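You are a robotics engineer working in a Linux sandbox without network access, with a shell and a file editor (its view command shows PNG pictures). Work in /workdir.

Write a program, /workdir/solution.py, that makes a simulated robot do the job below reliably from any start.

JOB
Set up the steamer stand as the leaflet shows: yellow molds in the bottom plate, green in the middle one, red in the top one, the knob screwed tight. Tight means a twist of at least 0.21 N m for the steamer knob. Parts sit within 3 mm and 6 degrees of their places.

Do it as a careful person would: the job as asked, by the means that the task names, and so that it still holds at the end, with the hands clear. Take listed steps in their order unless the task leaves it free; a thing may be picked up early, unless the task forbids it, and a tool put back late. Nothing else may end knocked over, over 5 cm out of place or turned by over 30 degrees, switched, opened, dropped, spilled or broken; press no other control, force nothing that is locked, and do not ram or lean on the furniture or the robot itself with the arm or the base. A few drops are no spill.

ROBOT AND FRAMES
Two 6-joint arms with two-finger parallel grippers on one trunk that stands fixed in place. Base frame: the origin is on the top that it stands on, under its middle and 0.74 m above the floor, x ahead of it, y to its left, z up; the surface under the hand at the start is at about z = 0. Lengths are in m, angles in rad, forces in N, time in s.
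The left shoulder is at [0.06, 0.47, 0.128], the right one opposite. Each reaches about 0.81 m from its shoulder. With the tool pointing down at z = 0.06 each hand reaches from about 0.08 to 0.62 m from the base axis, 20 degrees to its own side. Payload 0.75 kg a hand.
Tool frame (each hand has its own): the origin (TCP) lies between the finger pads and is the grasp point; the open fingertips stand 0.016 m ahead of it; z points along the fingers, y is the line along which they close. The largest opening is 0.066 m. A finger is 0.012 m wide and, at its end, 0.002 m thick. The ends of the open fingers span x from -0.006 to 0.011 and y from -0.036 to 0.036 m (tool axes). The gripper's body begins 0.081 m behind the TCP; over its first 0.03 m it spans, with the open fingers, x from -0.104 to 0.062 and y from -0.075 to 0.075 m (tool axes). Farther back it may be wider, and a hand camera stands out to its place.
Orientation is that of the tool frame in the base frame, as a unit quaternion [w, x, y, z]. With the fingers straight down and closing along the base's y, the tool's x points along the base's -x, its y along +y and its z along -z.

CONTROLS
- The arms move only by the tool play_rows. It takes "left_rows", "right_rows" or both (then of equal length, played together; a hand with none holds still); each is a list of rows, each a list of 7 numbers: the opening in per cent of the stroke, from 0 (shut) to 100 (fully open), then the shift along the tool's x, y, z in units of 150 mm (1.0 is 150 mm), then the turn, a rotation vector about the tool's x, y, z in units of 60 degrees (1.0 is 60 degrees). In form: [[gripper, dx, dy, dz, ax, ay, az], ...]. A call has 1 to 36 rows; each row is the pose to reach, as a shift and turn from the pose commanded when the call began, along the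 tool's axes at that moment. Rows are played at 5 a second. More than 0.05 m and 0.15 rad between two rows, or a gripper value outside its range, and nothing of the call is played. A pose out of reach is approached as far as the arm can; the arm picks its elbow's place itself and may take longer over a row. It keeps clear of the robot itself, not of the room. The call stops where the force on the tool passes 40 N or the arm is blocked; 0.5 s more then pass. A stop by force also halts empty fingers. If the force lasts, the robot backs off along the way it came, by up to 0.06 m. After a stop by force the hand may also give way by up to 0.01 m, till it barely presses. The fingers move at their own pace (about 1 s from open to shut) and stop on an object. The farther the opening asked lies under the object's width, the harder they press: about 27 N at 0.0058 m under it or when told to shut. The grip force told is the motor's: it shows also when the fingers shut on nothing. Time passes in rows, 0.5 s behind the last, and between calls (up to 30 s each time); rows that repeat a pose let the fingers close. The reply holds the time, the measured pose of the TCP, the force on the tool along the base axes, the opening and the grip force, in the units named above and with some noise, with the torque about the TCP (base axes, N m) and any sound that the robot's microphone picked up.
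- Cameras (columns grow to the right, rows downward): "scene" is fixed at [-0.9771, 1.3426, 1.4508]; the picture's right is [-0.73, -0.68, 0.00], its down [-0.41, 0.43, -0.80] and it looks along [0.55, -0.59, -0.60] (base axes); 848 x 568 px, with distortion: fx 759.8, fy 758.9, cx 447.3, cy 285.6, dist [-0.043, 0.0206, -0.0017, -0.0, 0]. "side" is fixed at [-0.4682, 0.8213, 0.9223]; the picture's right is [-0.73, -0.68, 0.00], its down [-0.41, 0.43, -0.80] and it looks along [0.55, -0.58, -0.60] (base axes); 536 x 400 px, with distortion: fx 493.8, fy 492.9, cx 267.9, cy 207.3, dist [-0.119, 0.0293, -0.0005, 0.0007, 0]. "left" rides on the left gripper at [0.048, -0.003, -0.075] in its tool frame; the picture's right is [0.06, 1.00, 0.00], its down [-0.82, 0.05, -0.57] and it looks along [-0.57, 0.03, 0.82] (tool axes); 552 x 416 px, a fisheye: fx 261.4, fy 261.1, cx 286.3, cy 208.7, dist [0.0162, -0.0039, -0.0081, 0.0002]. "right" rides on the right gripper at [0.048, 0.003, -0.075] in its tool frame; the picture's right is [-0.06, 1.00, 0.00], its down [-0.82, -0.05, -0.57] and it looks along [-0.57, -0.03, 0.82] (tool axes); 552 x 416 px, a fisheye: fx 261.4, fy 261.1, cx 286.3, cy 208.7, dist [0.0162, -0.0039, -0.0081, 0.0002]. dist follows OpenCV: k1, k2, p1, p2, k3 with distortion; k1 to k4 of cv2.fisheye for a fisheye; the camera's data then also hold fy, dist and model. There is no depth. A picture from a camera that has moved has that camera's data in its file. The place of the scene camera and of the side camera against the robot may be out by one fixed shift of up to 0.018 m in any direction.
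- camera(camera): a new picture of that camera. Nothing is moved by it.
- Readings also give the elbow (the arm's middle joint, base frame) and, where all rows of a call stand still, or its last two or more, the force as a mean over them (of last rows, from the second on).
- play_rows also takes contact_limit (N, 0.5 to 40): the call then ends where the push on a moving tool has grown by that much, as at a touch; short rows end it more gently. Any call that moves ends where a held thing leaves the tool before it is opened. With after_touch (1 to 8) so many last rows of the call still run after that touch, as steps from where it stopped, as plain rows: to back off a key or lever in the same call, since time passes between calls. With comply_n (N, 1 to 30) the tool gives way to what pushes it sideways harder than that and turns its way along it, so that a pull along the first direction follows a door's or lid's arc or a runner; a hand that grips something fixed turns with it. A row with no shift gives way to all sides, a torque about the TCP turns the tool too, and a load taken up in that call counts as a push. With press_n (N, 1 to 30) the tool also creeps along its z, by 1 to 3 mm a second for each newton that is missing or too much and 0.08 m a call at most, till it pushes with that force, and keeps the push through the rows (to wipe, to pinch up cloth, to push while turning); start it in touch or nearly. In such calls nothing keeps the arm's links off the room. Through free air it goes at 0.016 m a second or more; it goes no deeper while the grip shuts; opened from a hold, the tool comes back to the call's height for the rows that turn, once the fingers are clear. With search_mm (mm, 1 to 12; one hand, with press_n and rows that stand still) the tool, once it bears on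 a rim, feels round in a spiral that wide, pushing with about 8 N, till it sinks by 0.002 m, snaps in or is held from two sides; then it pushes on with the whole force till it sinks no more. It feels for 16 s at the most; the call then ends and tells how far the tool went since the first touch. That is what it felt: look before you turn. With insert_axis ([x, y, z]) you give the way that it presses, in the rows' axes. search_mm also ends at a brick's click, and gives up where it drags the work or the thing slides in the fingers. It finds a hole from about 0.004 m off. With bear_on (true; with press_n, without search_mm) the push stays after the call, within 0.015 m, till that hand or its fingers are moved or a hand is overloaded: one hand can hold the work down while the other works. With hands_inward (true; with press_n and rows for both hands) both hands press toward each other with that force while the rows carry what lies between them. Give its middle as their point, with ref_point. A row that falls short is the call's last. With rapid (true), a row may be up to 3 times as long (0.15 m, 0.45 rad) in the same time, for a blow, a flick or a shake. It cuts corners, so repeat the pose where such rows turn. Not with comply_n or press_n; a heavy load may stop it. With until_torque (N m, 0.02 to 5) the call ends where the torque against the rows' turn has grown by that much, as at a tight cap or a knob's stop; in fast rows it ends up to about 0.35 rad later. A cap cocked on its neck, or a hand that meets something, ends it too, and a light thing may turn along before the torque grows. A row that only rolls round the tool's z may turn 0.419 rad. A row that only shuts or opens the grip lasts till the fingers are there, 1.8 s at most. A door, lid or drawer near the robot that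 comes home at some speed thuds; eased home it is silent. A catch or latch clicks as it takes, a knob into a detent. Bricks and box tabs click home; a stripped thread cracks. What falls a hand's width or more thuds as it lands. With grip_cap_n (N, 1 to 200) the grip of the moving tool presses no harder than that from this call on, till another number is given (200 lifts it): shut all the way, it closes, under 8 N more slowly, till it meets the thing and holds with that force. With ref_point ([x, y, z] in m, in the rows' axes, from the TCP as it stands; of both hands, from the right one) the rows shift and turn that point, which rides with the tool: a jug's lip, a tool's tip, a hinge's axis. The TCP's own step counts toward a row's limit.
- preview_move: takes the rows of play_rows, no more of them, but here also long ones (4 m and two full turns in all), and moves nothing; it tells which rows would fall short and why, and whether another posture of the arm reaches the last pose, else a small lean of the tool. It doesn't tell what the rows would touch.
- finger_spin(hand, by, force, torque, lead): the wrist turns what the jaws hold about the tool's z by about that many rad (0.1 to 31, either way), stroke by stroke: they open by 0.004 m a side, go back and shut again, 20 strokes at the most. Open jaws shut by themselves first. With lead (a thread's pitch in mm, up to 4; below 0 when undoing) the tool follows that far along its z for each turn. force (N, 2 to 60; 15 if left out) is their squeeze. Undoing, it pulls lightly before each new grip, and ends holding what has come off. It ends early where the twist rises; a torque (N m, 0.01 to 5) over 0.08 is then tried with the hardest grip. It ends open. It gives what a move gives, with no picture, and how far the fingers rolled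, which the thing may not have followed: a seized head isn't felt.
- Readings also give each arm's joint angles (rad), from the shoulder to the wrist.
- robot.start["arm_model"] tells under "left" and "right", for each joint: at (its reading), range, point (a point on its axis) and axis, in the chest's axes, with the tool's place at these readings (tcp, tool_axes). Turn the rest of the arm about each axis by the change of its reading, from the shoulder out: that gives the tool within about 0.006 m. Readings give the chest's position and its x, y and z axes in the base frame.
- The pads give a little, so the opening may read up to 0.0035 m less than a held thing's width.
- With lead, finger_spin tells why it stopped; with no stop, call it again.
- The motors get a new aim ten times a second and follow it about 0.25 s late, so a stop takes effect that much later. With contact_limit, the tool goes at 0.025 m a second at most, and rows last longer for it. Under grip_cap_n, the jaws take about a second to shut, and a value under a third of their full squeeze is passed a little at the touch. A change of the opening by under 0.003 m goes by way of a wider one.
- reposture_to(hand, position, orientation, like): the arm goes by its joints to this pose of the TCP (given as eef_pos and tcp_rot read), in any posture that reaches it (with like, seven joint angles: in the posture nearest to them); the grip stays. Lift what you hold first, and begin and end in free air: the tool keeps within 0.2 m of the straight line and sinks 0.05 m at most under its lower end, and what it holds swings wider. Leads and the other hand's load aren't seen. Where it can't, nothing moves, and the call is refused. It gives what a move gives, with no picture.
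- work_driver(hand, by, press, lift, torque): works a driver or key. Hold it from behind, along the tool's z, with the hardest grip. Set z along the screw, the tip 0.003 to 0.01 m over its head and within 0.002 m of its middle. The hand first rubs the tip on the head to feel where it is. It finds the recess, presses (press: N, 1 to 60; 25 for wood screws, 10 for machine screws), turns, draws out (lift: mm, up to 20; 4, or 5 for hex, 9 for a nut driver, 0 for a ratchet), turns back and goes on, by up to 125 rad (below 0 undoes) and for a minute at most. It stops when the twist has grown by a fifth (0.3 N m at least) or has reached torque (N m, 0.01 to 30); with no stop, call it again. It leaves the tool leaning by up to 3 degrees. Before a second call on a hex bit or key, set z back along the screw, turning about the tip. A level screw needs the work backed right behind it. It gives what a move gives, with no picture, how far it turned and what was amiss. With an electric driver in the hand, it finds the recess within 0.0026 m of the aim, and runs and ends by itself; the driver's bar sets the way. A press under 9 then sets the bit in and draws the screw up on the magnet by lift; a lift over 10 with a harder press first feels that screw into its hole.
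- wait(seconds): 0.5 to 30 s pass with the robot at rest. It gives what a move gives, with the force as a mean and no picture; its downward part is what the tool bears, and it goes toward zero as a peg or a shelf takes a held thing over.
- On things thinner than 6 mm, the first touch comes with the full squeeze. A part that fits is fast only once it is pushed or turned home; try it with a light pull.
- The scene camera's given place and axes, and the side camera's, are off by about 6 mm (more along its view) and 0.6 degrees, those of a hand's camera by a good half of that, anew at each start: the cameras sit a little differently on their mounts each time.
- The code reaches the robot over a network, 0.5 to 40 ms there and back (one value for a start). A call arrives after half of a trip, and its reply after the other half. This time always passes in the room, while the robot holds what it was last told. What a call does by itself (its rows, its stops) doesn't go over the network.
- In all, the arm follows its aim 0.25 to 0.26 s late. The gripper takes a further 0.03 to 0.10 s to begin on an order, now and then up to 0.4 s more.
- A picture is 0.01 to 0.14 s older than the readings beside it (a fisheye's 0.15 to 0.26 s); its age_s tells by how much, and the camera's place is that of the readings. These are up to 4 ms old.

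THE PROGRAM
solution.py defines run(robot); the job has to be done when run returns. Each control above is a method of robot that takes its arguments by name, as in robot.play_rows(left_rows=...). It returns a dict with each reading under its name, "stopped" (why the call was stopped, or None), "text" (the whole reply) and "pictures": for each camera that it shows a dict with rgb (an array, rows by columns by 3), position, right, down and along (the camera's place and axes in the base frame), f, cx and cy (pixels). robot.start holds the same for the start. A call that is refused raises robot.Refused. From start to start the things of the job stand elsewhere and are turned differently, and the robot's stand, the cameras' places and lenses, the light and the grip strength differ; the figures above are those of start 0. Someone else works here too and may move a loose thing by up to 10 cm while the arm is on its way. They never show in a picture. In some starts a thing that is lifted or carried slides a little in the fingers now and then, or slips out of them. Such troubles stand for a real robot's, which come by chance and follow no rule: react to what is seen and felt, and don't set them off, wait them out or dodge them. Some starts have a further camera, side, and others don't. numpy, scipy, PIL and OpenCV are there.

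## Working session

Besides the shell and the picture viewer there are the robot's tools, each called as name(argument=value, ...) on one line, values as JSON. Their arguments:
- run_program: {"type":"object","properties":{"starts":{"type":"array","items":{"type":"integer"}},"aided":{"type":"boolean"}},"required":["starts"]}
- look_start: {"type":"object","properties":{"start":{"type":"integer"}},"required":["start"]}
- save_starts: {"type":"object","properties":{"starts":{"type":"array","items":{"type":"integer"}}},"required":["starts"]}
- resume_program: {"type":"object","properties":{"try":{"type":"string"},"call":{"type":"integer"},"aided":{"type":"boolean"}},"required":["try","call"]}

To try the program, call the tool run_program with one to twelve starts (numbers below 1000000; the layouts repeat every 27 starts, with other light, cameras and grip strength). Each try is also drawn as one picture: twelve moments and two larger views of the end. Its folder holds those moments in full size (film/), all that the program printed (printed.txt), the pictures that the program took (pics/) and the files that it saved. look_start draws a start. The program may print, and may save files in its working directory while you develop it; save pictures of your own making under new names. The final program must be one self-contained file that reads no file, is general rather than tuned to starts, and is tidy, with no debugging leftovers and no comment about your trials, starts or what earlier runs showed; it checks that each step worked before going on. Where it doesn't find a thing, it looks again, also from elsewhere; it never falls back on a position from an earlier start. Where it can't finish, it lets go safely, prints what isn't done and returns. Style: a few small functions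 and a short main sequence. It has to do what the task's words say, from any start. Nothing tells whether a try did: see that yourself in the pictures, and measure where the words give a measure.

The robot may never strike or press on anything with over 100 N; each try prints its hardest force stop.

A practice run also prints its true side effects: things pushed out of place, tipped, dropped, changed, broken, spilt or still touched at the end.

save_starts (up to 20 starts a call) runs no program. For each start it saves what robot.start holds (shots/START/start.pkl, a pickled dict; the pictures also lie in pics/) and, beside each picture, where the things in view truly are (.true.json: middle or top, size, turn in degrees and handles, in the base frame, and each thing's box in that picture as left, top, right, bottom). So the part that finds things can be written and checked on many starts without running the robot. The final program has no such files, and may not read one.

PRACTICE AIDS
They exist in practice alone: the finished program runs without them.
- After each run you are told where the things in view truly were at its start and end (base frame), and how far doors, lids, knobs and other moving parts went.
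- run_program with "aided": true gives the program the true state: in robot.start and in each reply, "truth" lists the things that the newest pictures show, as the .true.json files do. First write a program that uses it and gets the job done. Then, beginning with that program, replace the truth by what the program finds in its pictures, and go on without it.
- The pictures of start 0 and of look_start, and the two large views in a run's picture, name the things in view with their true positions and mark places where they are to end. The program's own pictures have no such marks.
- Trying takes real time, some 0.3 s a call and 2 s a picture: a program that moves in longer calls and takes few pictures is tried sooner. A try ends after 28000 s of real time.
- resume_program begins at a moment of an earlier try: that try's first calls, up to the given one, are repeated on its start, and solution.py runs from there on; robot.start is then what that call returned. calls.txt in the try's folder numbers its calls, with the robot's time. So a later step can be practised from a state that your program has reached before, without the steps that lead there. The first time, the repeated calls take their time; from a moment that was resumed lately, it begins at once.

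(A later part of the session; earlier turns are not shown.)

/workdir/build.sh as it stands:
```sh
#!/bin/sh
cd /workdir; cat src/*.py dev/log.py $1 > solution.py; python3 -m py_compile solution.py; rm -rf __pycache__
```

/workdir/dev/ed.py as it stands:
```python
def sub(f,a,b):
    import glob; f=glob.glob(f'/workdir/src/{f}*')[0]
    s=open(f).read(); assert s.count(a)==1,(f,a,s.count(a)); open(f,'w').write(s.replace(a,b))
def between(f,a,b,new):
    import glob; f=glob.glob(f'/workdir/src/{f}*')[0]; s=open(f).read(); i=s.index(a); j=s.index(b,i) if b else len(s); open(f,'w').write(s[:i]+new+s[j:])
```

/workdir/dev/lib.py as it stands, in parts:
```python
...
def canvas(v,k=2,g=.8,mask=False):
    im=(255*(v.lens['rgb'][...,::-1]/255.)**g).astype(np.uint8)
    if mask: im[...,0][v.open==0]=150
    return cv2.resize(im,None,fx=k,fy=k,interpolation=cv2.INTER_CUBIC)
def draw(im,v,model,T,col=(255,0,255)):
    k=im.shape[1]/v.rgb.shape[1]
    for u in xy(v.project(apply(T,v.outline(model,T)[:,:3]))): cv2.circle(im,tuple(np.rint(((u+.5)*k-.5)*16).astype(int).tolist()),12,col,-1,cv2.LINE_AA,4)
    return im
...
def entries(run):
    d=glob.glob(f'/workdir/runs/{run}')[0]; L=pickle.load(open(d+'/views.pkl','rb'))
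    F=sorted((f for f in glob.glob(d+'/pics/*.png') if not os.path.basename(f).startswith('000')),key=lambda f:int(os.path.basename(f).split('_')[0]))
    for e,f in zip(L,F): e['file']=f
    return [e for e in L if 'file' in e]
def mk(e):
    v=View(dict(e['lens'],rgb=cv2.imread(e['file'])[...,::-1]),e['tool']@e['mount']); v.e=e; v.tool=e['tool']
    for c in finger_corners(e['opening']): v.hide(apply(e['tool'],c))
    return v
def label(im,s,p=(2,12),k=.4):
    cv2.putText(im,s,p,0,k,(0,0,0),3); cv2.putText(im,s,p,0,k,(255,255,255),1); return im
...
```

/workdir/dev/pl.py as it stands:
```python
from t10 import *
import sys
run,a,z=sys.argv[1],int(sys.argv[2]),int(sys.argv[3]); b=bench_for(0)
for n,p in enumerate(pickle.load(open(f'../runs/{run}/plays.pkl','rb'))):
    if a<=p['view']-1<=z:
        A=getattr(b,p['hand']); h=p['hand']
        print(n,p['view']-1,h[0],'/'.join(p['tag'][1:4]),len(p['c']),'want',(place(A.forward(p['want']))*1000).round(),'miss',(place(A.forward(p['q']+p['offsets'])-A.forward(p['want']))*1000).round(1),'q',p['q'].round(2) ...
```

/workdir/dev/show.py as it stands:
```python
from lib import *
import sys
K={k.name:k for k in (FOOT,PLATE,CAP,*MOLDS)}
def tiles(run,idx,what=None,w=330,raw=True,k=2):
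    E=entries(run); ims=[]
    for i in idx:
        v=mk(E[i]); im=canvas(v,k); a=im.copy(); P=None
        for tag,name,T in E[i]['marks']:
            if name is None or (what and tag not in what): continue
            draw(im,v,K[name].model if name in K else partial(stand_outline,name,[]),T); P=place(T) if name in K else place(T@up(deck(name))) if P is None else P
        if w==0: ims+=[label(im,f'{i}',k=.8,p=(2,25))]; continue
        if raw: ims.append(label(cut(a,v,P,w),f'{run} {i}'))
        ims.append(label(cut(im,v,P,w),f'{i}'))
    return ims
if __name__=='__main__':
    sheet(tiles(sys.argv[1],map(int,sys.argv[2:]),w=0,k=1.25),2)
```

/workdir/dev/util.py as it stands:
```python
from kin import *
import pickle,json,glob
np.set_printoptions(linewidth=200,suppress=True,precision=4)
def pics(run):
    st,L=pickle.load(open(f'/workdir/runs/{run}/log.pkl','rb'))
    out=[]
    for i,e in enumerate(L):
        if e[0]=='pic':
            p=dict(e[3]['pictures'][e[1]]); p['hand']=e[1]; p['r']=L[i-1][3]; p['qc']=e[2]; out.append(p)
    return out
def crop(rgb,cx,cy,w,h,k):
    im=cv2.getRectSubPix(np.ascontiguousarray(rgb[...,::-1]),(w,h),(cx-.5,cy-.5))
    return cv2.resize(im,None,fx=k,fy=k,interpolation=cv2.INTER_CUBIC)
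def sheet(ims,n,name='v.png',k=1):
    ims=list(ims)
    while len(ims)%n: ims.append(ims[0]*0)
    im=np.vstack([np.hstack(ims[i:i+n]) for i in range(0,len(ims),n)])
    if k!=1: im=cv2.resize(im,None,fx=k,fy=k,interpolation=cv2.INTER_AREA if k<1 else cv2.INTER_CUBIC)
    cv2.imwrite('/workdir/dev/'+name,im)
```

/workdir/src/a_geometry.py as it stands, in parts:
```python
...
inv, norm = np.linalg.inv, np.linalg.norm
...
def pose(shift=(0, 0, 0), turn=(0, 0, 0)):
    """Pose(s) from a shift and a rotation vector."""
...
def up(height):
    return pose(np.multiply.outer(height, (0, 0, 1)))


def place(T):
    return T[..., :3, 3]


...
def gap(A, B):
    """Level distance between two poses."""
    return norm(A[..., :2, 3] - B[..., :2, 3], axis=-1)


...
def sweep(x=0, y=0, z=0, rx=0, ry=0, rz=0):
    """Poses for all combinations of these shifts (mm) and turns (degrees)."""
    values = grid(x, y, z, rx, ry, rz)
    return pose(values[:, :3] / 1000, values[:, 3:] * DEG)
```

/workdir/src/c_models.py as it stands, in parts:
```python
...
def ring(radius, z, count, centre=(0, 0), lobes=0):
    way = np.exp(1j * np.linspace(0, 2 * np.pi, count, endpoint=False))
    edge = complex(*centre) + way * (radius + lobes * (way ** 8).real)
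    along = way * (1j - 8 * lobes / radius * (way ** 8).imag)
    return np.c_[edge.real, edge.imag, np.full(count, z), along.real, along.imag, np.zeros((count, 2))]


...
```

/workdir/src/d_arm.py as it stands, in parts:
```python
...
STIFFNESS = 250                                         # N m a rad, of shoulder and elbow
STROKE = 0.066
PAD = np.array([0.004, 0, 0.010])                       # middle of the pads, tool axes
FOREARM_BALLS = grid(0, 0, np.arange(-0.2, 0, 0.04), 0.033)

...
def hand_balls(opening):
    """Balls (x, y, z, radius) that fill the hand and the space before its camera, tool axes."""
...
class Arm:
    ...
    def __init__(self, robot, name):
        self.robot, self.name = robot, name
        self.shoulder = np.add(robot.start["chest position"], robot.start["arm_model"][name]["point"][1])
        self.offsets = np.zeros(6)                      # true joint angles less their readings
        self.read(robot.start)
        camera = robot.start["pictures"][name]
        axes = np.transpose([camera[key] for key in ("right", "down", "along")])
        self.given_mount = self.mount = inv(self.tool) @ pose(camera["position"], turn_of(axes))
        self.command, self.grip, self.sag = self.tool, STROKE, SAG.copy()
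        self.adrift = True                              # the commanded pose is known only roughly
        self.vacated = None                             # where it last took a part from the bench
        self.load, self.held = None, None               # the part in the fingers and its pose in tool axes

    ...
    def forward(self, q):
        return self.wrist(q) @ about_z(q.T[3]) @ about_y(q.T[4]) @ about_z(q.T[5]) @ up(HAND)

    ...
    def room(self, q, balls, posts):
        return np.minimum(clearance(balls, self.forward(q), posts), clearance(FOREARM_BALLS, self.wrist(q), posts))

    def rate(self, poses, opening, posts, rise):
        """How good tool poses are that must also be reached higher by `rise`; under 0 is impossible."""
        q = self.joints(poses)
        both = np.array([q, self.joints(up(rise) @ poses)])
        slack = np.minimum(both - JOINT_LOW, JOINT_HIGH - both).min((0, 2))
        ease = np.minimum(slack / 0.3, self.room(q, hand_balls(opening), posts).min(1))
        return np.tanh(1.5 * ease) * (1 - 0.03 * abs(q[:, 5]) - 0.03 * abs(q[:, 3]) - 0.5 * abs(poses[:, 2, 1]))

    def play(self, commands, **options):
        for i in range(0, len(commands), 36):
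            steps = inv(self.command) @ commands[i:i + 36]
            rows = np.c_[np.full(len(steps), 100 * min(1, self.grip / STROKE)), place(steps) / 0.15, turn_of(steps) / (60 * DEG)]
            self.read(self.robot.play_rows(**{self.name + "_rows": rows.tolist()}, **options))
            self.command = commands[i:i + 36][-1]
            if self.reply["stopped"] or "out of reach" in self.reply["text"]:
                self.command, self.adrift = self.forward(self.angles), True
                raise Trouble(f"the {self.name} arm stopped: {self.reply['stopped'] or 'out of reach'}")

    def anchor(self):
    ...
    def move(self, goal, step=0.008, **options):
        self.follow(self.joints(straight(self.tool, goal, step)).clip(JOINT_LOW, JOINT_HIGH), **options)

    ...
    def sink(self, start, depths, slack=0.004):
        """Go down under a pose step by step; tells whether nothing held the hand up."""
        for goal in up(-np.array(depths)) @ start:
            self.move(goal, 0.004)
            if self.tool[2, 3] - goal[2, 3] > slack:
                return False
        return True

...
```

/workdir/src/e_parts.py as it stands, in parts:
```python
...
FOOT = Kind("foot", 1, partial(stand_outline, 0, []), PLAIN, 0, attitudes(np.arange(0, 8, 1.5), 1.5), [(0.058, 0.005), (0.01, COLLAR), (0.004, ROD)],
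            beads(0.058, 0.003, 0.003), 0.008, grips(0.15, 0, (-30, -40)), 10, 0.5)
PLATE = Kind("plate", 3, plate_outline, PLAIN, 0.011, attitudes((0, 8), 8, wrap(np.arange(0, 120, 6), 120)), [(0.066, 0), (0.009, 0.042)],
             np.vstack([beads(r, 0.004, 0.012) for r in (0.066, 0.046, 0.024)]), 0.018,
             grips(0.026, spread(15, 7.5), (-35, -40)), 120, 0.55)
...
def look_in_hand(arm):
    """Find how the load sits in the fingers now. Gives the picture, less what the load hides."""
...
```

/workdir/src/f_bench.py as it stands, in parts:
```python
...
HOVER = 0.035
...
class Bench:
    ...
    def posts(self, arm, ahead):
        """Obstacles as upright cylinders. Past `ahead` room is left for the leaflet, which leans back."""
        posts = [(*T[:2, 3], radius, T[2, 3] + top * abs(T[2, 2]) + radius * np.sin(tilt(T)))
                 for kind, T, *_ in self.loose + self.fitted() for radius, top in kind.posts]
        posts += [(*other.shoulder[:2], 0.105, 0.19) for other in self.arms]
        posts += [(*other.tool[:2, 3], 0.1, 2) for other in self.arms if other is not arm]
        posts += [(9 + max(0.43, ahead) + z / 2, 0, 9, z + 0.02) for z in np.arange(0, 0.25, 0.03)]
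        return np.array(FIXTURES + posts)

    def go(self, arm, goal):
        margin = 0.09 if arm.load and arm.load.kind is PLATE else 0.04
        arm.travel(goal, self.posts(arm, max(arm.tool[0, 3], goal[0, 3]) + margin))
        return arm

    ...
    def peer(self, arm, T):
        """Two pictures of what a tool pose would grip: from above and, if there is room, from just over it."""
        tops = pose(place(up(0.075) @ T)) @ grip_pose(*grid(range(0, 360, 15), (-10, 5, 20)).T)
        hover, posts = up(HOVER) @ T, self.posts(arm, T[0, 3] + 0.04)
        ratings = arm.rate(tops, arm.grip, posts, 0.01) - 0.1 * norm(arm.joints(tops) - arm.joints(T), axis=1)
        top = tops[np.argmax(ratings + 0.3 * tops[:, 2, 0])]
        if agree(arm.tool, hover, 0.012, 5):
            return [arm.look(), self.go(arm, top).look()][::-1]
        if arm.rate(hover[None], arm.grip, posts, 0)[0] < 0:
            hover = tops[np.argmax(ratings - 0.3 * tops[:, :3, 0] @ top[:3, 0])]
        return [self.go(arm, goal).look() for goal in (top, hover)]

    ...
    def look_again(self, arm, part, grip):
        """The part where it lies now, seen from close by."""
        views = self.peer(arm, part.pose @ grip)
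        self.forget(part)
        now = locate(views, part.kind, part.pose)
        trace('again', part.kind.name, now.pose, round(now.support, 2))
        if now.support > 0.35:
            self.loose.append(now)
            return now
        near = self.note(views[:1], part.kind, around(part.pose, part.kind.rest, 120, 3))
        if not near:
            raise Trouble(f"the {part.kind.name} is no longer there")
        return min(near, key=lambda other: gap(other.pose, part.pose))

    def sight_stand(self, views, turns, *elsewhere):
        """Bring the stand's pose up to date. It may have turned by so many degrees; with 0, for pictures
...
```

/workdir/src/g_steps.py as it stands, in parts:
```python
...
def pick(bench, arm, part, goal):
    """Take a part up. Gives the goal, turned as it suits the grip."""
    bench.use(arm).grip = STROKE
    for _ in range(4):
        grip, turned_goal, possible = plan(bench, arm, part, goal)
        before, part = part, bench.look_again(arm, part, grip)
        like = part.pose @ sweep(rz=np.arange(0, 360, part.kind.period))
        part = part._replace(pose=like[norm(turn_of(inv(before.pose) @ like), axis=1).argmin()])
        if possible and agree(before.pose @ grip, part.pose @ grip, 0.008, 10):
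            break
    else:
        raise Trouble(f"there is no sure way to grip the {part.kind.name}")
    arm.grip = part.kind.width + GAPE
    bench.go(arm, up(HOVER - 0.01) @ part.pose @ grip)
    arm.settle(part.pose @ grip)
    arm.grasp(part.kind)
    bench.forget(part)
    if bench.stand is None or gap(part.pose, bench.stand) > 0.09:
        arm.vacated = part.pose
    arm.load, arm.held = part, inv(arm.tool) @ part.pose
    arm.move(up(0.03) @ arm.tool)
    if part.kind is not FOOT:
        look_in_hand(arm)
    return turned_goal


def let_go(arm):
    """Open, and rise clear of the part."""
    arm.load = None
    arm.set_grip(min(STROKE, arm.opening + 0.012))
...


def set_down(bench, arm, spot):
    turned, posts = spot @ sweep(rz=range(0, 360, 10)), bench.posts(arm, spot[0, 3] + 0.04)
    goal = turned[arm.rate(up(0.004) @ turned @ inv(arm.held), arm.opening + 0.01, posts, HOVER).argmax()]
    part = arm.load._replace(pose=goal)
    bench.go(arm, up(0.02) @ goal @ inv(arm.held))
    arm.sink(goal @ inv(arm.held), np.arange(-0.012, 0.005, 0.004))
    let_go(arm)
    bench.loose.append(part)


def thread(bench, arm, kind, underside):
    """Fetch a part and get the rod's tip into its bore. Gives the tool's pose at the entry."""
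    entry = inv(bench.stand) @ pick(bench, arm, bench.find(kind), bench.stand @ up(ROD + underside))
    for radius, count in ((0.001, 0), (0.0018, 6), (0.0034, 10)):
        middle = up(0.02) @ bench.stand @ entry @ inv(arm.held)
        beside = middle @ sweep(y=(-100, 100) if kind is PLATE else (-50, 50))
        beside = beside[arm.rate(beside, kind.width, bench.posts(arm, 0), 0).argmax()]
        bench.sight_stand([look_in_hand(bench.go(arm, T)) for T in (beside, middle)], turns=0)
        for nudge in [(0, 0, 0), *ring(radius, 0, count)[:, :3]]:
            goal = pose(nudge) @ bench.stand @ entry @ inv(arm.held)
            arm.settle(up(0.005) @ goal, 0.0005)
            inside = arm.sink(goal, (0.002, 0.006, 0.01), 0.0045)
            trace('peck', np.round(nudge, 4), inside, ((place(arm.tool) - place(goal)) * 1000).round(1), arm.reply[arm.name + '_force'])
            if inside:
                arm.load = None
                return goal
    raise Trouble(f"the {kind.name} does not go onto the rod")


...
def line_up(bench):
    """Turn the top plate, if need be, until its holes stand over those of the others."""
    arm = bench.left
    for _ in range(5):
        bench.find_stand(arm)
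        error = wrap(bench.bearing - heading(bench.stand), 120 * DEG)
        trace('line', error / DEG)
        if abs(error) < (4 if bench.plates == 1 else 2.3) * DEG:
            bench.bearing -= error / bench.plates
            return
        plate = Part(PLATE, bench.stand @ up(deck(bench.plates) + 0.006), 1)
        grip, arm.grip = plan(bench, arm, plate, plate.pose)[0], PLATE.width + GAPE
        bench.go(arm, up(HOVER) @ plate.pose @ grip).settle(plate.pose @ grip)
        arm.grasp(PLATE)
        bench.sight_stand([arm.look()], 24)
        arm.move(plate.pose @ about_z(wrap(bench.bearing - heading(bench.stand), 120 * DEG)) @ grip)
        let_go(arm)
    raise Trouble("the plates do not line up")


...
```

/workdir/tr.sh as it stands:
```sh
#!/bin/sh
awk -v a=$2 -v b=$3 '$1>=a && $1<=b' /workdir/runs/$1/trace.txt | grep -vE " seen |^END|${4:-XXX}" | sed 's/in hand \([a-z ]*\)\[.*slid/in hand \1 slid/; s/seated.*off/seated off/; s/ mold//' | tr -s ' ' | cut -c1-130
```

View /workdir/dev/v.png

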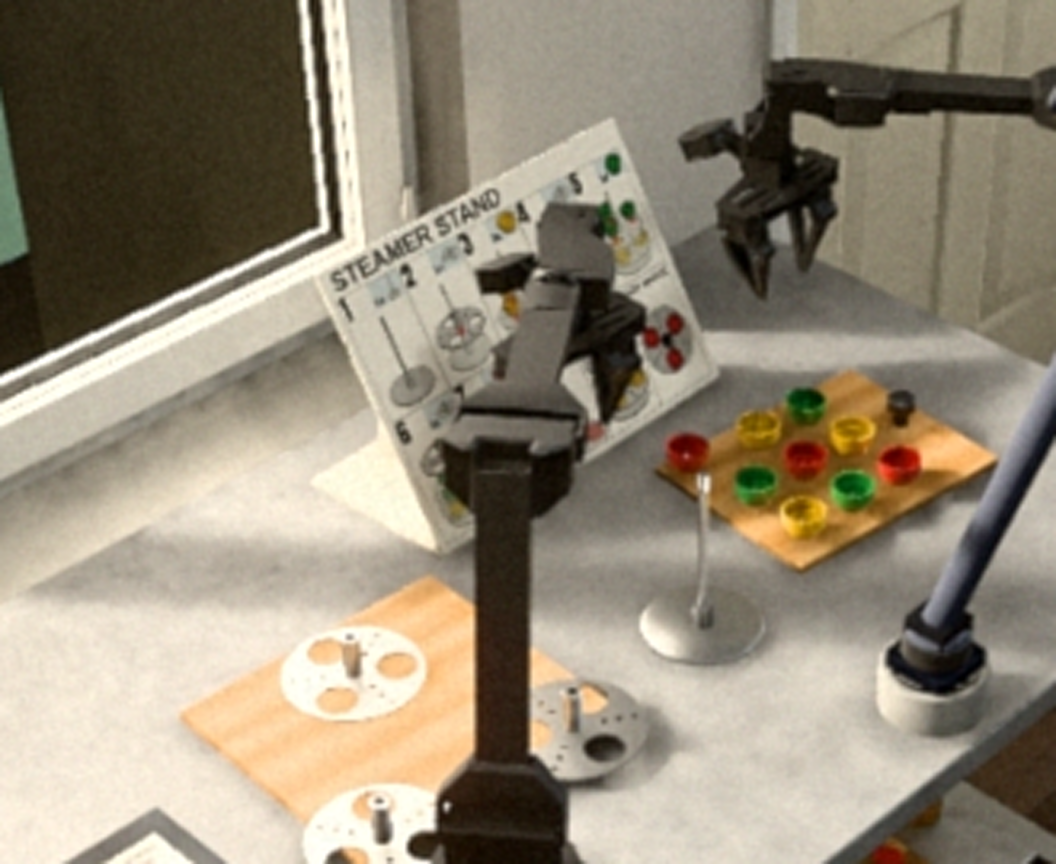

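```bash
cd /workdir/dev && cat > t31.py <<'E'
from lib import *
ims=[]
for run,idx in (('025_start0',[95,97]),('025_start37',[103,104])):
  E=entries(run)
  for i in idx:
    v=mk(E[i]); v.open[:]=1; im=canvas(v,1.25)
    for r,z in ((.09,.012),(.09,.04),(.05,.04)):
        draw(im,v,lambda eye:ring(r,z,90),pose((.06,.47,0)))
    ims.append(label(im,f'{run} {i}',k=.8,p=(2,25)))
sheet(ims,2)
import pickle
for s in (0,37,1,9): print(s,np.round(pickle.load(open(f'../shots/{s}/start.pkl','rb'))['arm_model']['left']['point'][:3],3).tolist())
E
python3 t31.py
```

```text
0 [[0.06, 0.47, -0.048], [0.06, 0.47, 0.0], [0.06, 0.47, 0.0]]
37 [[0.06, 0.47, -0.048], [0.06, 0.47, 0.0], [0.06, 0.47, 0.0]]
1 [[0.06, 0.47, -0.048], [0.06, 0.47, 0.0], [0.06, 0.47, 0.0]]
9 [[0.06, 0.47, -0.048], [0.06, 0.47, 0.0], [0.06, 0.47, 0.0]]
```

View /workdir/dev/v.png

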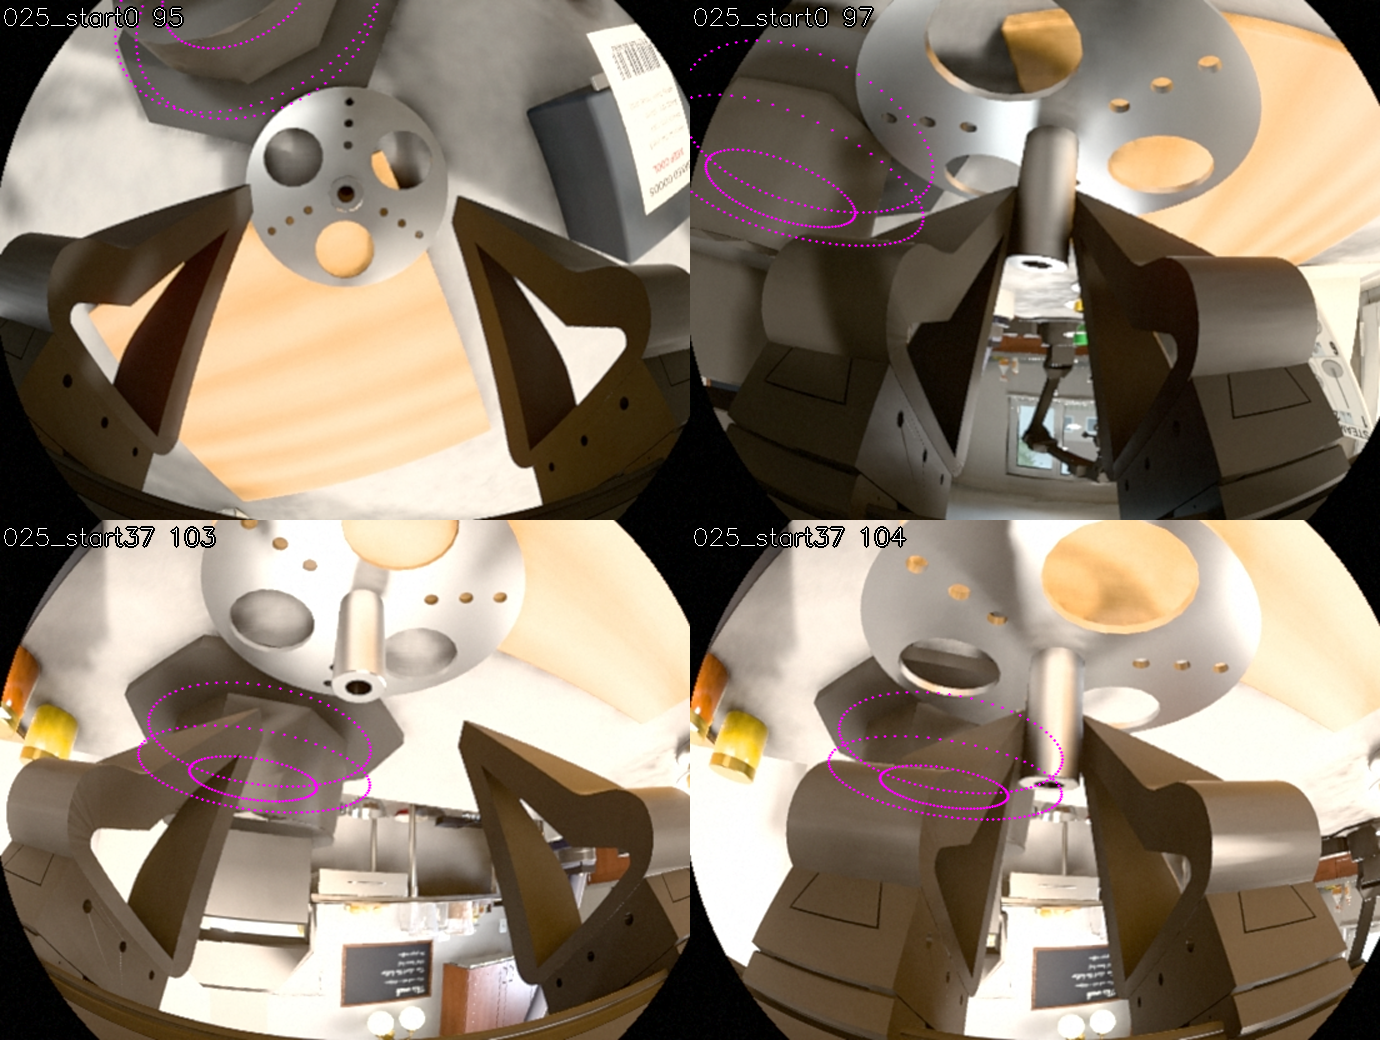

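```bash
cd /workdir && ./tr.sh 025_start1 18 42; ./tr.sh 025_start1 129 137; ./tr.sh 025_start15 42 52; cd dev;  python3 pl.py 025_start15 43 44 | cut -c1-170; python3 pl.py 025_start1 128 129 | cut -c1-170;  python3 -c "
from show import *
sheet(tiles('025_start1',[27,28],w=0,k=1.25)+tiles('025_start15',[43,44],w=0,k=1.25),2)"
```

```text
20 foot to [238.8 64.5 0. ] t[0. 0.] h-0.0
20 plan foot 0 0.98 0.95
22 again foot [204.1 65.7 -0.2] t[0.4 0.1] h0.5 0.66
23 stand 0 [236.6 67. 0.6] t[ 0.2 -0. ] h-108.5 [] 0.49
23 plan plate 0 0.9 0.99
25 again plate [225.9 298.1 12.5] t[ 0.2 -0.5] h-60.2 0.94
26 in hand plate slid [ 0.9 -0.4 -0.8] t[-0.2 0. ] h-0.1 [0.9, 0.9] 0.017
27 in hand plate slid [-0.2 0.5 -0. ] t[ 0.1 -0.5] h-0.0 [0.71, 0.78] 0.017
28 in hand plate slid [0. 0. 0.] t[0. 0.1] h-0.0 [0.76, 0.78] 0.017
28 stand 0 [234.9 71. 0.6] t[ 0. -0.] h-108.5 [] 0.06
28 TROUBLE the stand is not where it was
37 foot to [269.4 50.2 0. ] t[0. 0.] h-0.0
37 plan foot 0 0.95 0.98
39 again foot [353.5 67.4 -2.7] t[ 0.2 -0.2] h-0.2 0.47
40 stand 0 [269.3 53.8 -1.3] t[ 0.1 -0.1] h-111.9 [] 0.56
40 plan plate 0 0.9 0.99
42 again plate [226.1 297.5 12.6] t[ 0.1 -0.2] h54.9 0.95
129 in hand red slid [ 2.2 1.2 -0.7] t[ 3.2 -7.1] h-0.2 [0.3, 0.58] 0.0418
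129 TROUBLE the right arm has no clear way
134 stand 3 [269.3 49.9 -0.8] t[-0.1 0.1] h-113.9 [] 0.69
134 shares [0. 0. 0.]
134 plan red 1 0.91 0.9
136 again red [ 273.9 -142.7 24.8] t[3.2 6.6] h-0.1 0.54
136 plan red 1 0.89 0.9
42 seated off [0.6 0.7 1.4] t[ 0. -0.1] h-130.1 0.59
42 plan yellow 1 0.9 0.89
44 again yellow [ 339.5 -275.2 18.6] t[ 9.7 -5.1] h-1.6 0.15
44 TROUBLE the right hand met something
49 stand 1 [230.9 47.6 -1.1] t[-0.1 0.1] h-110.5 [2] 0.56
49 shares [0. 0. 0.91]
49 plan yellow 0 0.61 0.81
51 again yellow [ 364.5 -299.6 23.9] t[-0.1 -0.2] h-0.2 0.5
51 plan yellow 1 0.85 0.89
114 43 r follow/travel/go 14 want [ 342. -281.   75.] miss [ 0.5  0.4 -0.9] q [ 0.88 -0.01  2.22 -0.68  0.9   1.59] F [0.8, 0.0, 3.0] 0.0659  
115 44 r follow/travel/go 3 want [ 340. -276.   63.] miss [-0.3  0.5 -0.2] q [ 0.89 -0.01  2.29 -0.75  0.8   1.72] F [2.8, 3.8, -0.5] 0.0601  
116 44 r follow/move/settle 6 want [ 340. -276.   38.] miss [ 3.1  2.2 12.1] q [ 0.9   0.03  2.31 -0.84  0.75  1.82] F [-9.6, -3.7, 26.9] 0.0608  
117 44 r follow/travel/go 15 want [ 214. -320.  245.] miss [-0.8 -0.4  1.4] q [ 0.77 -0.48  1.97 -0.01  1.66  0.72] F [-1.0, 1.1, -3.0] 0.0601  
118 44 l follow/travel/go 10 want [364. 300. 245.] miss [ 0.7 -0.2 -0.2] q [-0.51 -0.04  1.55 -0.01  1.63 -0.53] F [-6.5, 3.1, -3.5] 0.0659  
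342 128 r follow/travel/go 4 want [ 269. -137.   68.] miss [-0.9  1.4 -1.1] q [ 1.36  0.23  2.   -0.84  0.99  1.74] F [-0.7, -5.5, 1.4] 0.0597  
343 128 r follow/move/settle 5 want [ 269. -137.   43.] miss [-1.   1.6 -2. ] q [ 1.36  0.29  2.02 -0.88  0.94  1.8 ] F [0.3, 0.5, 3.0] 0.0597  
344 128 r follow/move/settle 3 want [ 269. -137.   43.] miss [-1.   0.6 -1.4] q [ 1.36  0.29  2.02 -0.87  0.94  1.8 ] F [0.1, 6.4, -3.2] 0.0597  
345 128 r follow/move/settle 3 want [ 269. -137.   43.] miss [-0.9  0.5 -1.3] q [ 1.36  0.28  2.02 -0.88  0.94  1.8 ] F [0.0, 5.4, -2.5] 0.0597  
346 128 r follow/move/settle 3 want [ 269. -137.   43.] miss [-0.9  0.5 -1.3] q [ 1.36  0.28  2.02 -0.88  0.94  1.8 ] F [0.8, 3.7, -2.5] 0.0597  
347 128 r follow/move/settle 3 want [ 269. -137.   43.] miss [ 0.5  0.1 -1.5] q [ 1.36  0.28  2.03 -0.89  0.93  1.82] F [1.0, 5.7, -2.2] 0.0597  
348 128 r follow/move/settle 3 want [ 269. -137.   43.] miss [-0.8 -0.6  0.1] q [ 1.36  0.28  2.03 -0.88  0.94  1.8 ] F [-0.3, -0.6, -3.4] 0.0597  
349 128 r grasp/pick/add_mold 2 want [ 269. -137.   43.] miss [-0.7  0.1  0.9] q [ 1.36  0.28  2.03 -0.88  0.94  1.8 ] F [0.2, -0.6, 0.1] 0.0421  
350 128 r follow/move/pick 6 want [ 268. -137.   74.] miss [-0.4  0.4  0.4] q [ 1.36  0.21  2.   -0.83  1.    1.72] F [0.3, 0.1, -2.9] 0.0418  
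351 129 r follow/move/free_hands 5 want [ 268. -136.   94.] miss [ 0.  -0.5 -1. ] q [ 1.36  0.18  1.97 -0.82  1.05  1.67] F [0.8, 0.8, -5.0] 0.0418  
352 129 r follow/travel/go 36 want [ 277. -140.   65.] miss [ 0.6 -2.7 -1.1] q [ 0.78  0.38  1.71  0.44  1.3  -2.22] F [0.5, 0.4, 1.5] 0.0416  
353 129 r follow/move/sink 4 want [ 277. -140.   57.] miss [ 0.7 -2.  -1.4] q [ 0.78  0.4   1.72  0.45  1.28 -2.25] F [0.7, 1.3, 2.2] 0.0416  
354 129 r follow/move/sink 3 want [ 277. -140.   53.] miss [ 0.5 -2.1 -1.8] q [ 0.78  0.41  1.72  0.45  1.28 -2.24] F [-2.7, -2.9, 1.5] 0.0416  
355 129 r follow/move/sink 3 want [ 277. -140.   49.] miss [ 0.9 -1.9 -1. ] q [ 0.77  0.41  1.73  0.45  1.26 -2.25] F [0.1, 0.4, 3.9] 0.0416  
356 129 r follow/move/sink 3 want [ 277. -140.   45.] miss [ 1.1 -1.1  2.7] q [ 0.77  0.41  1.73  0.46  1.26 -2.25] F [-0.9, -3.2, 6.4] 0.0416  
357 129 r follow/move/sink 4 want [ 277. -140.   41.] miss [ 0.8 -1.6  4.2] q [ 0.77  0.42  1.73  0.46  1.26 -2.26] F [-0.4, -2.6, 11.3] 0.041  
358 129 r let_go/set_down/free_hands 2 want [ 277. -140.   41.] miss [ 0.1 -2.8 -2.6] q [ 0.77  0.43  1.74  0.46  1.24 -2.27] F [-1.0, -2.4, 1.3] 0.0532  
359 129 r follow/move/let_go 7 want [ 277. -143.   74.] miss [ 1.1 -3.2 -3.9] q [ 0.77  0.37  1.71  0.43  1.32 -2.21] F [0.0, -0.8, -4.0] 0.0532  
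360 129 r follow/travel/go 28 want [ 214. -320.  245.] miss [ 1.  -2.1  0. ] q [ 0.8  -0.49  1.99 -0.07  1.59  0.78] F [4.7, 2.8, 1.8] 0.0532  
361 129 l follow/travel/go 10 want [364. 300. 245.] miss [ 0.6 -0.  -0.2] q [-0.49 -0.05  1.56 -0.06  1.61 -0.46] F [-5.1, 2.5, -2.8] 0.0659  
```

View /workdir/dev/v.png

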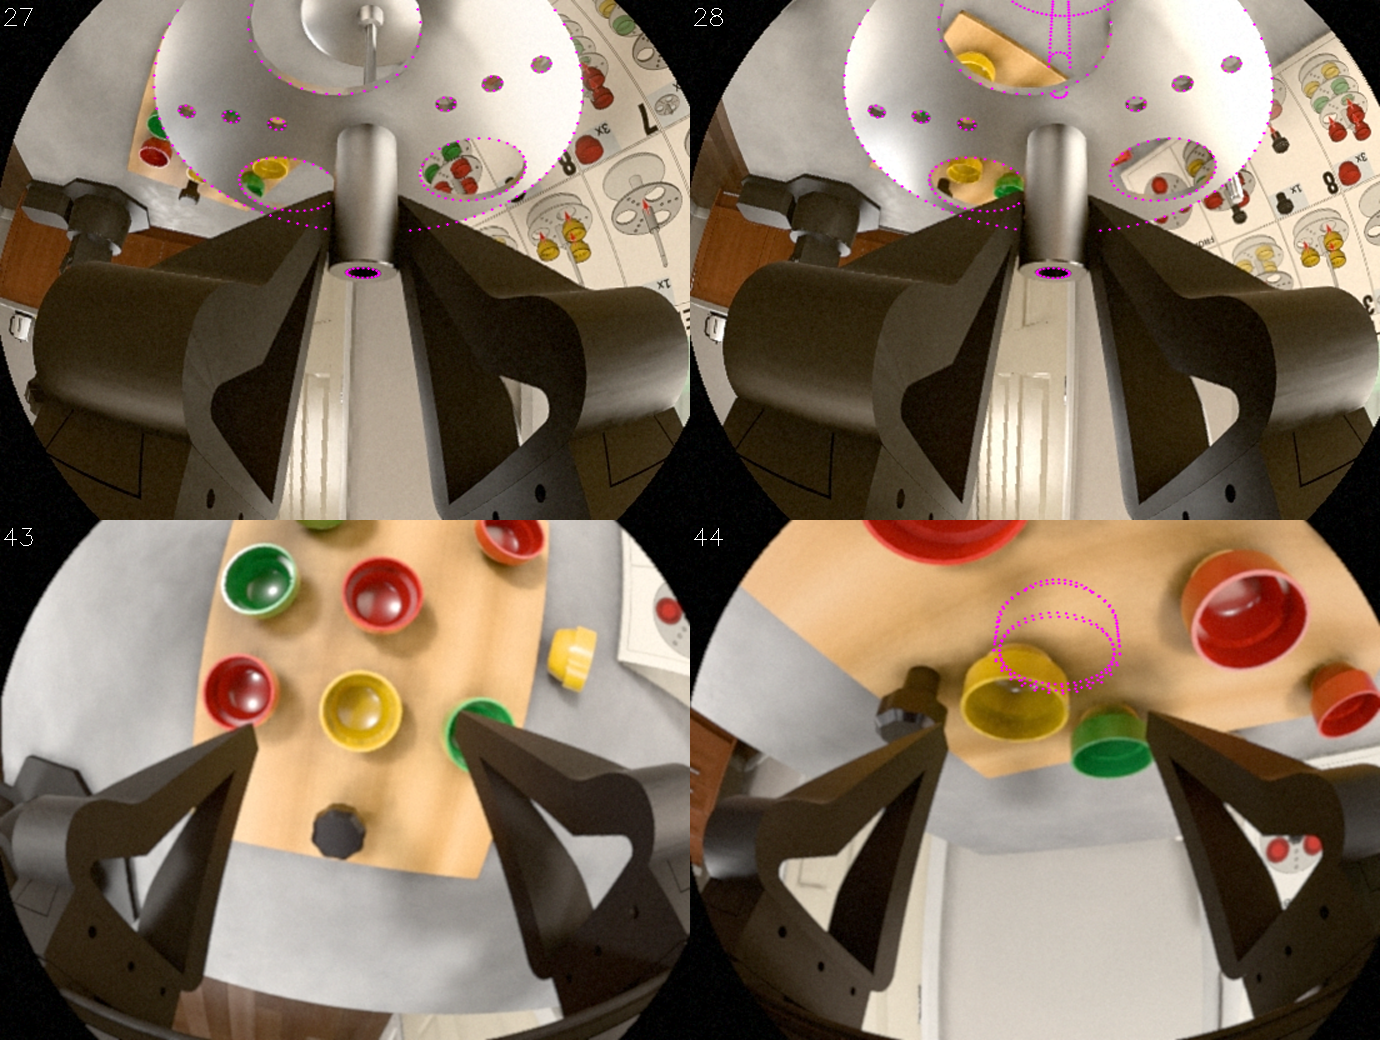

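```bash
cd /workdir && ./tr.sh 025_start37 120 142 "plan|shares"; cd dev; python3 -c "
from show import *
E=entries('025_start37')
for i in (121,127,128,130,132,134,136): print(i,[(t['centre'],t['tilt']) for t in E[i]['truth'] if 'batter' in t['name'] and t['centre'][1]<-.1])
sheet(tiles('025_start37',[127,128,131,132],w=0,k=1.25),2)"
```

```text
120 seated off [0.3 1.1 0.8] t[0.2 0. ] h-126.2 0.76
122 again red [ 468.4 -158.4 18.2] t[23. -3.3] h0.7 0.59
123 in hand red slid [ 1. -1.3 1.6] t[-3.4 -1.6] h0.1 [0.34, 0.55] 0.0428
124 in hand red slid [-0.1 -0.1 -0.2] t[0.2 0.1] h0.0 [0.68, 0.67] 0.0428
124 stand 3 [273.4 53.7 -0.5] t[0.1 0. ] h-113.8 [2] 0.83
124 down True [ 0.4 -0.8 0.6]
126 seated off [ 0.3 -0.8 -0.3] t[-0. -0.2] h-6.2 0.68
128 again red [ 333.8 -217.7 22.6] t[ -4.1 -11.7] h-0.3 0.39
130 again red [ 329.6 -218.3 29.6] t[-33.3 -36.3] h16.3 0.69
132 again red [ 330.4 -219.3 28.5] t[-32.2 -36.5] h23.6 0.58
132 TROUBLE the right arm stopped: stopped in row 6 (right hand): the held thing left the tool; the commanded pose is now the meas
137 stand 3 [275.1 54.2 -1.4] t[0.1 0. ] h-114.2 [2, 1] 0.58
139 again red [ 324.6 -212.3 24.3] t[-0. 0.] h0.0 0.76
141 again red [ 324.2 -212.4 24.9] t[-0. 0.] h0.0 0.69
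142 in hand red slid [ 0.4 1.1 -1.3] t[-1.4 -0. ] h-0.0 [0.51, 0.61] 0.0428
121 [([0.333, -0.215, 0.024], 0), ([0.467, -0.152, 0.018], 23)]
127 [([0.333, -0.215, 0.024], 0)]
128 [([0.339, -0.21, 0.024], 2)]
130 [([0.33, -0.216, 0.028], 59)]
132 [([0.33, -0.216, 0.028], 59)]
134 [([0.324, -0.209, 0.024], 0)]
136 [([0.324, -0.209, 0.024], 0)]
```

View /workdir/dev/v.png

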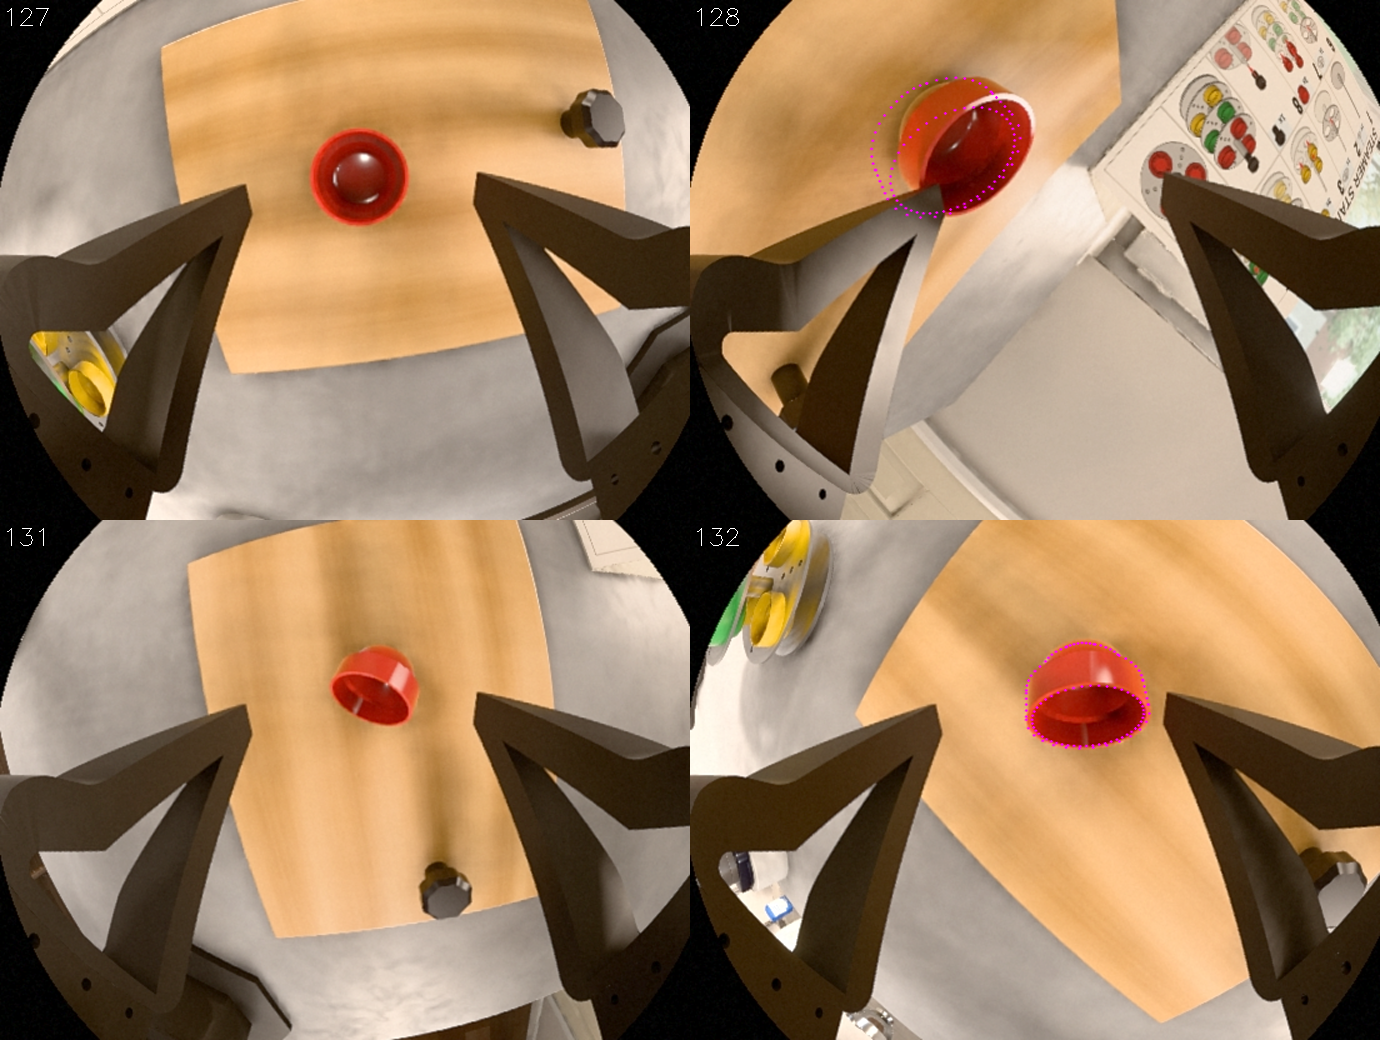

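```bash
cd /workdir/dev && cat ed.py && python3 - <<'E'
from ed import *
sub('f_','hover, posts = up(HOVER) @ T, self.posts','hover, posts = up(HOVER + 0.04 * abs(T[2, 1])) @ T, self.posts')
sub('f_','0.105, 0.19)','0.115, 0.19)')
sub('f_','''        """The part where it lies now, seen from close by."""''','''        """The part where it lies now, seen from close by. If it was moved, its support is 0."""''')
sub('f_','key=lambda other: gap(other.pose, part.pose))','key=lambda other: gap(other.pose, part.pose))._replace(support=0)')
sub('g_','''    for _ in range(4):
        grip, turned''','''    for _ in range(5):
        grip, turned''')
sub('g_','if possible and agree','if possible and part.support and agree')
sub('g_','''    arm.move(up(0.03) @ arm.tool)
''','''    outward = part.pose[:2, 3] - arm.shoulder[:2]
    outward *= max(0, (0.135 + part.kind.posts[0][0]) / norm(outward) - 1)     # clear of the arm's own base
    arm.move(pose((*outward, 0.03)) @ arm.tool)
''')
sub('g_','''    part = arm.load._replace(pose=goal)
    bench.go(arm, up(0.02) @ goal @ inv(arm.held))
    arm.sink(goal @ inv(arm.held), np.arange(-0.012, 0.005, 0.004))
    let_go(arm)
    bench.loose.append(part)
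''','''    bench.go(arm, up(0.02) @ goal @ inv(arm.held))
    bench.loose.append(arm.load._replace(pose=goal))
    arm.load = None
    arm.sink(goal @ inv(arm.held), np.arange(-0.012, 0.005, 0.004))
    let_go(arm)
''')
sub('g_','''        middle = up(0.02) @ bench.stand @ entry @ inv(arm.held)
        beside = middle @ sweep(y=(-100, 100) if kind is PLATE else (-50, 50))
        beside = beside[arm.rate(beside, kind.width, bench.posts(arm, 0), 0).argmax()]
        bench.sight_stand([look_in_hand(bench.go(arm, T)) for T in (beside, middle)], turns=0)
''','''        middle = up(0.02) @ bench.stand @ entry
        beside = middle @ inv(arm.held) @ sweep(y=(-100, 100) if kind is PLATE else (-50, 50))
        beside = beside[arm.rate(beside, kind.width, bench.posts(arm, 0), 0).argmax()] @ arm.held
        bench.sight_stand([look_in_hand(bench.go(arm, T @ inv(arm.held))) for T in (beside, middle)], turns=0)
''')
sub('d_','''        self.vacated = None ''','''        self.refused = []                               # postures that the robot would not take
        self.vacated = None ''')
sub('d_','''        ease = np.minimum(slack / 0.3, self.room(q, hand_balls(opening), posts).min(1))
''','''        ease = np.min([slack / 0.3, self.room(q, hand_balls(opening), posts).min(1),
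                       *[0.05 + norm(q - other, axis=1) / 2 for other in self.refused]], 0)
''')
sub('d_','''                self.command, self.adrift = self.forward(self.angles), True
''','''                self.command, self.adrift = self.forward(self.angles), True
                self.refused += [] if self.reply["stopped"] else [self.angles]
''')
E
cd ..; ./build.sh; cd dev; cat t20.py t21.py | head -70
```

```text
def sub(f,a,b):
    import glob; f=glob.glob(f'/workdir/src/{f}*')[0]
    s=open(f).read(); assert s.count(a)==1,(f,a,s.count(a)); open(f,'w').write(s.replace(a,b))
def between(f,a,b,new):
    import glob; f=glob.glob(f'/workdir/src/{f}*')[0]; s=open(f).read(); i=s.index(a); j=s.index(b,i) if b else len(s); open(f,'w').write(s[:i]+new+s[j:])
from t10 import *
import sys
rng=np.random.default_rng(0); R=[]
def follow(self,q): self.q=q; self.angles=q[-1]
Arm.follow=follow
def balls_of(a):
    balls=hand_balls(a.opening)
    if a.load: sh=a.load.kind.balls; balls=np.vstack([balls,np.c_[apply(a.held,sh[:,:3]),sh[:,3]]])
    return balls
def leg(b,a,goal,tag):
    posts=b.posts(a,max(a.tool[0,3],goal[0,3])+(.09 if a.load and a.load.kind is PLATE else .04)); balls=balls_of(a); q0=a.angles; ok=True
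    try: b.go(a,goal); q=a.q
    except Trouble: ok=False; q=a.route(goal,.25,1,0); a.angles=q[-1]
    room=a.room(q,balls,posts).min(1); i=room.argmin(); T=a.forward(np.vstack([q0,q])); g=T[:,2,:3]; st=inv(T[:-1])@T[1:]
    sw=np.degrees(norm(g-np.linspace(g[0],g[-1],len(g)),axis=1).max()) if a.load else 0
    R.append((room.min(),sw,len(q),norm(turn_of(st),axis=1).max(),abs(np.diff(q,axis=0)).max()))
    if not ok or room.min()<.1 or (sw>15 and a.load.kind is PLATE):
        j=np.argmin([a.room(q[i:i+1],balls,p[None])[0] for p in posts])
        print(tag,ok,np.round(R[-1],2),i,posts[j].round(2),q0[3:].round(1),q[i].round(1),q[-1][3:].round(1))
for s in range(0,27,int(sys.argv[1])):
    b=bench_for(s); S=[(.235,.035),(.27,.05),(.225,.07),(.24,.03)][s%4]
    b.stand=pose((*S,0),(0,0,np.arctan2(-.47-S[1],.06-S[0])+rng.normal()*.08))
    for n,p in enumerate(list(b.loose)):
        a=b.left if p.kind is PLATE else b.right; b.plates=1+n%3; hole=rng.integers(3); b.filled=[2,1,0][:2-hole]
        if p.kind is PLATE: b.plates-=1; b.filled=[0,1,2]*(b.plates>0)
        goal=b.seats()[hole] if p.kind is MOLDS[0] else b.stand@up(.184 if p.kind is PLATE else .209)
        b.use(a); grip,goal,ok=plan(b,a,p,goal)
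        if not ok: print(s,p.kind.name,'impossible'); continue
        tag=f'{s} {p.kind.name[-5:]} {b.plates}/{hole}'
        a.opening=STROKE; leg(b,a,up(HOVER)@p.pose@grip,tag+' fetch')
        b.forget(p); a.load,a.held,a.opening=p,inv(grip),p.kind.width
        leg(b,a,up(HOVER if p.kind is MOLDS[0] else .02)@goal@grip,tag); a.load=None
print(len(R),np.percentile(R,(0,5,50,95,100),axis=0).round(2))
from t10 import *
import sys
for s in range(27):
    b=bench_for(s); S=(.235,.035)
    b.stand=pose((*S,0),(0,0,np.arctan2(-.47-S[1],.06-S[0]))); b.plates=2
    out=[]
    for p in b.loose:
        a=b.left if p.kind is PLATE else b.right; k=p.kind
        turns=sweep(rz=np.arange(0,360,k.period))
        r=max(a.rate(p.pose@turns@g,k.width+GAPE,b.posts(a,p.pose[0,3]+k.posts[0][0]+.02),HOVER).max() for g in k.grips)
        if r<.55: out.append((k.name[-5:],fmt(p.pose),round(r,2)))
    print(s,out)
```

```bash
cd /workdir/dev && python3 - <<'E'
from ed import *
between('g_','    if bench.stand is None or gap(part.pose, bench.stand) > 0.09:','    if part.kind is not FOOT:','''    outward = (place(part.pose) - arm.shoulder) * (1, 1, 0)
    clear_of_base = pose(outward * max(0, (BASE + 0.02 + part.kind.posts[0][0]) / norm(outward) - 1))
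    if bench.stand is None or gap(part.pose, bench.stand) > 0.09:
        arm.vacated = clear_of_base @ part.pose
    arm.load, arm.held = part, inv(arm.tool) @ part.pose
    arm.move(up(0.03) @ clear_of_base @ arm.tool)
''')
sub('f_','0.115, 0.19)','BASE, 0.19)')
sub('d_','''STROKE = 0.066
''','''STROKE = 0.066
BASE = 0.115                                            # radius of an arm's base
''')
E
cd ..; ./build.sh; cd dev; (python3 t21.py | grep -v '\[\]' | cut -c1-200) & python3 t20.py 1 | cut -c1-200; wait
```

```text
9 [('plate', '[222. 427.  13.] t[0. 0.] h3.0', np.float64(0.41))]
10 [('plate', '[211. 444.  13.] t[0. 0.] h93.0', np.float64(0.36))]
0 plate 0/1 fetch True [-0.21  0.   28.    0.11  0.16] 27 [0.06 0.47 0.12 0.19] [ 0.   1.6 -0.8] [ 0.4 -0.2  2.4 -0.3  1.4  2.7] [-0.3  1.4  2.7]
0 plate 0/1 True [-1.16  0.07 31.    0.09  0.16] 0 [0.06 0.47 0.12 0.19] [-0.3  1.4  2.7] [ 0.4 -0.2  2.4 -0.4  1.4  2.6] [ 0.3  1.  -0.6]
9 plate 0/2 True [-0.06  0.09 31.    0.11  0.16] 0 [0.06 0.47 0.12 0.19] [-0.2  1.5  2.9] [-0.1 -0.1  2.3 -0.2  1.5  2.8] [ 0.4  1.  -0.8]
10 plate 0/2 True [-1.86  0.04 35.    0.11  0.09] 0 [0.06 0.47 0.12 0.19] [ 0.2  1.5 -2.9] [-0.4 -0.1  2.3  0.2  1.5 -2.8] [ 0.1  0.9 -0.3]
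22 plate 0/1 fetch True [-0.49  0.   28.    0.11  0.16] 27 [0.06 0.47 0.12 0.19] [ 0.   1.6 -0.8] [ 0.4 -0.2  2.4 -0.4  1.4  2.6] [-0.4  1.4  2.6]
22 plate 0/1 True [-0.92  0.05 27.    0.08  0.16] 0 [0.06 0.47 0.12 0.19] [-0.4  1.4  2.6] [ 0.4 -0.2  2.4 -0.4  1.4  2.6] [ 0.1  0.9 -0.1]
702 [[-1.86  0.    5.    0.    0.04]
 [ 0.93  0.   11.    0.03  0.06]
 [ 1.74  0.   24.    0.11  0.13]
 [ 5.48  3.29 36.    0.11  0.16]
 [ 5.7  12.12 46.    0.11  0.16]]
```

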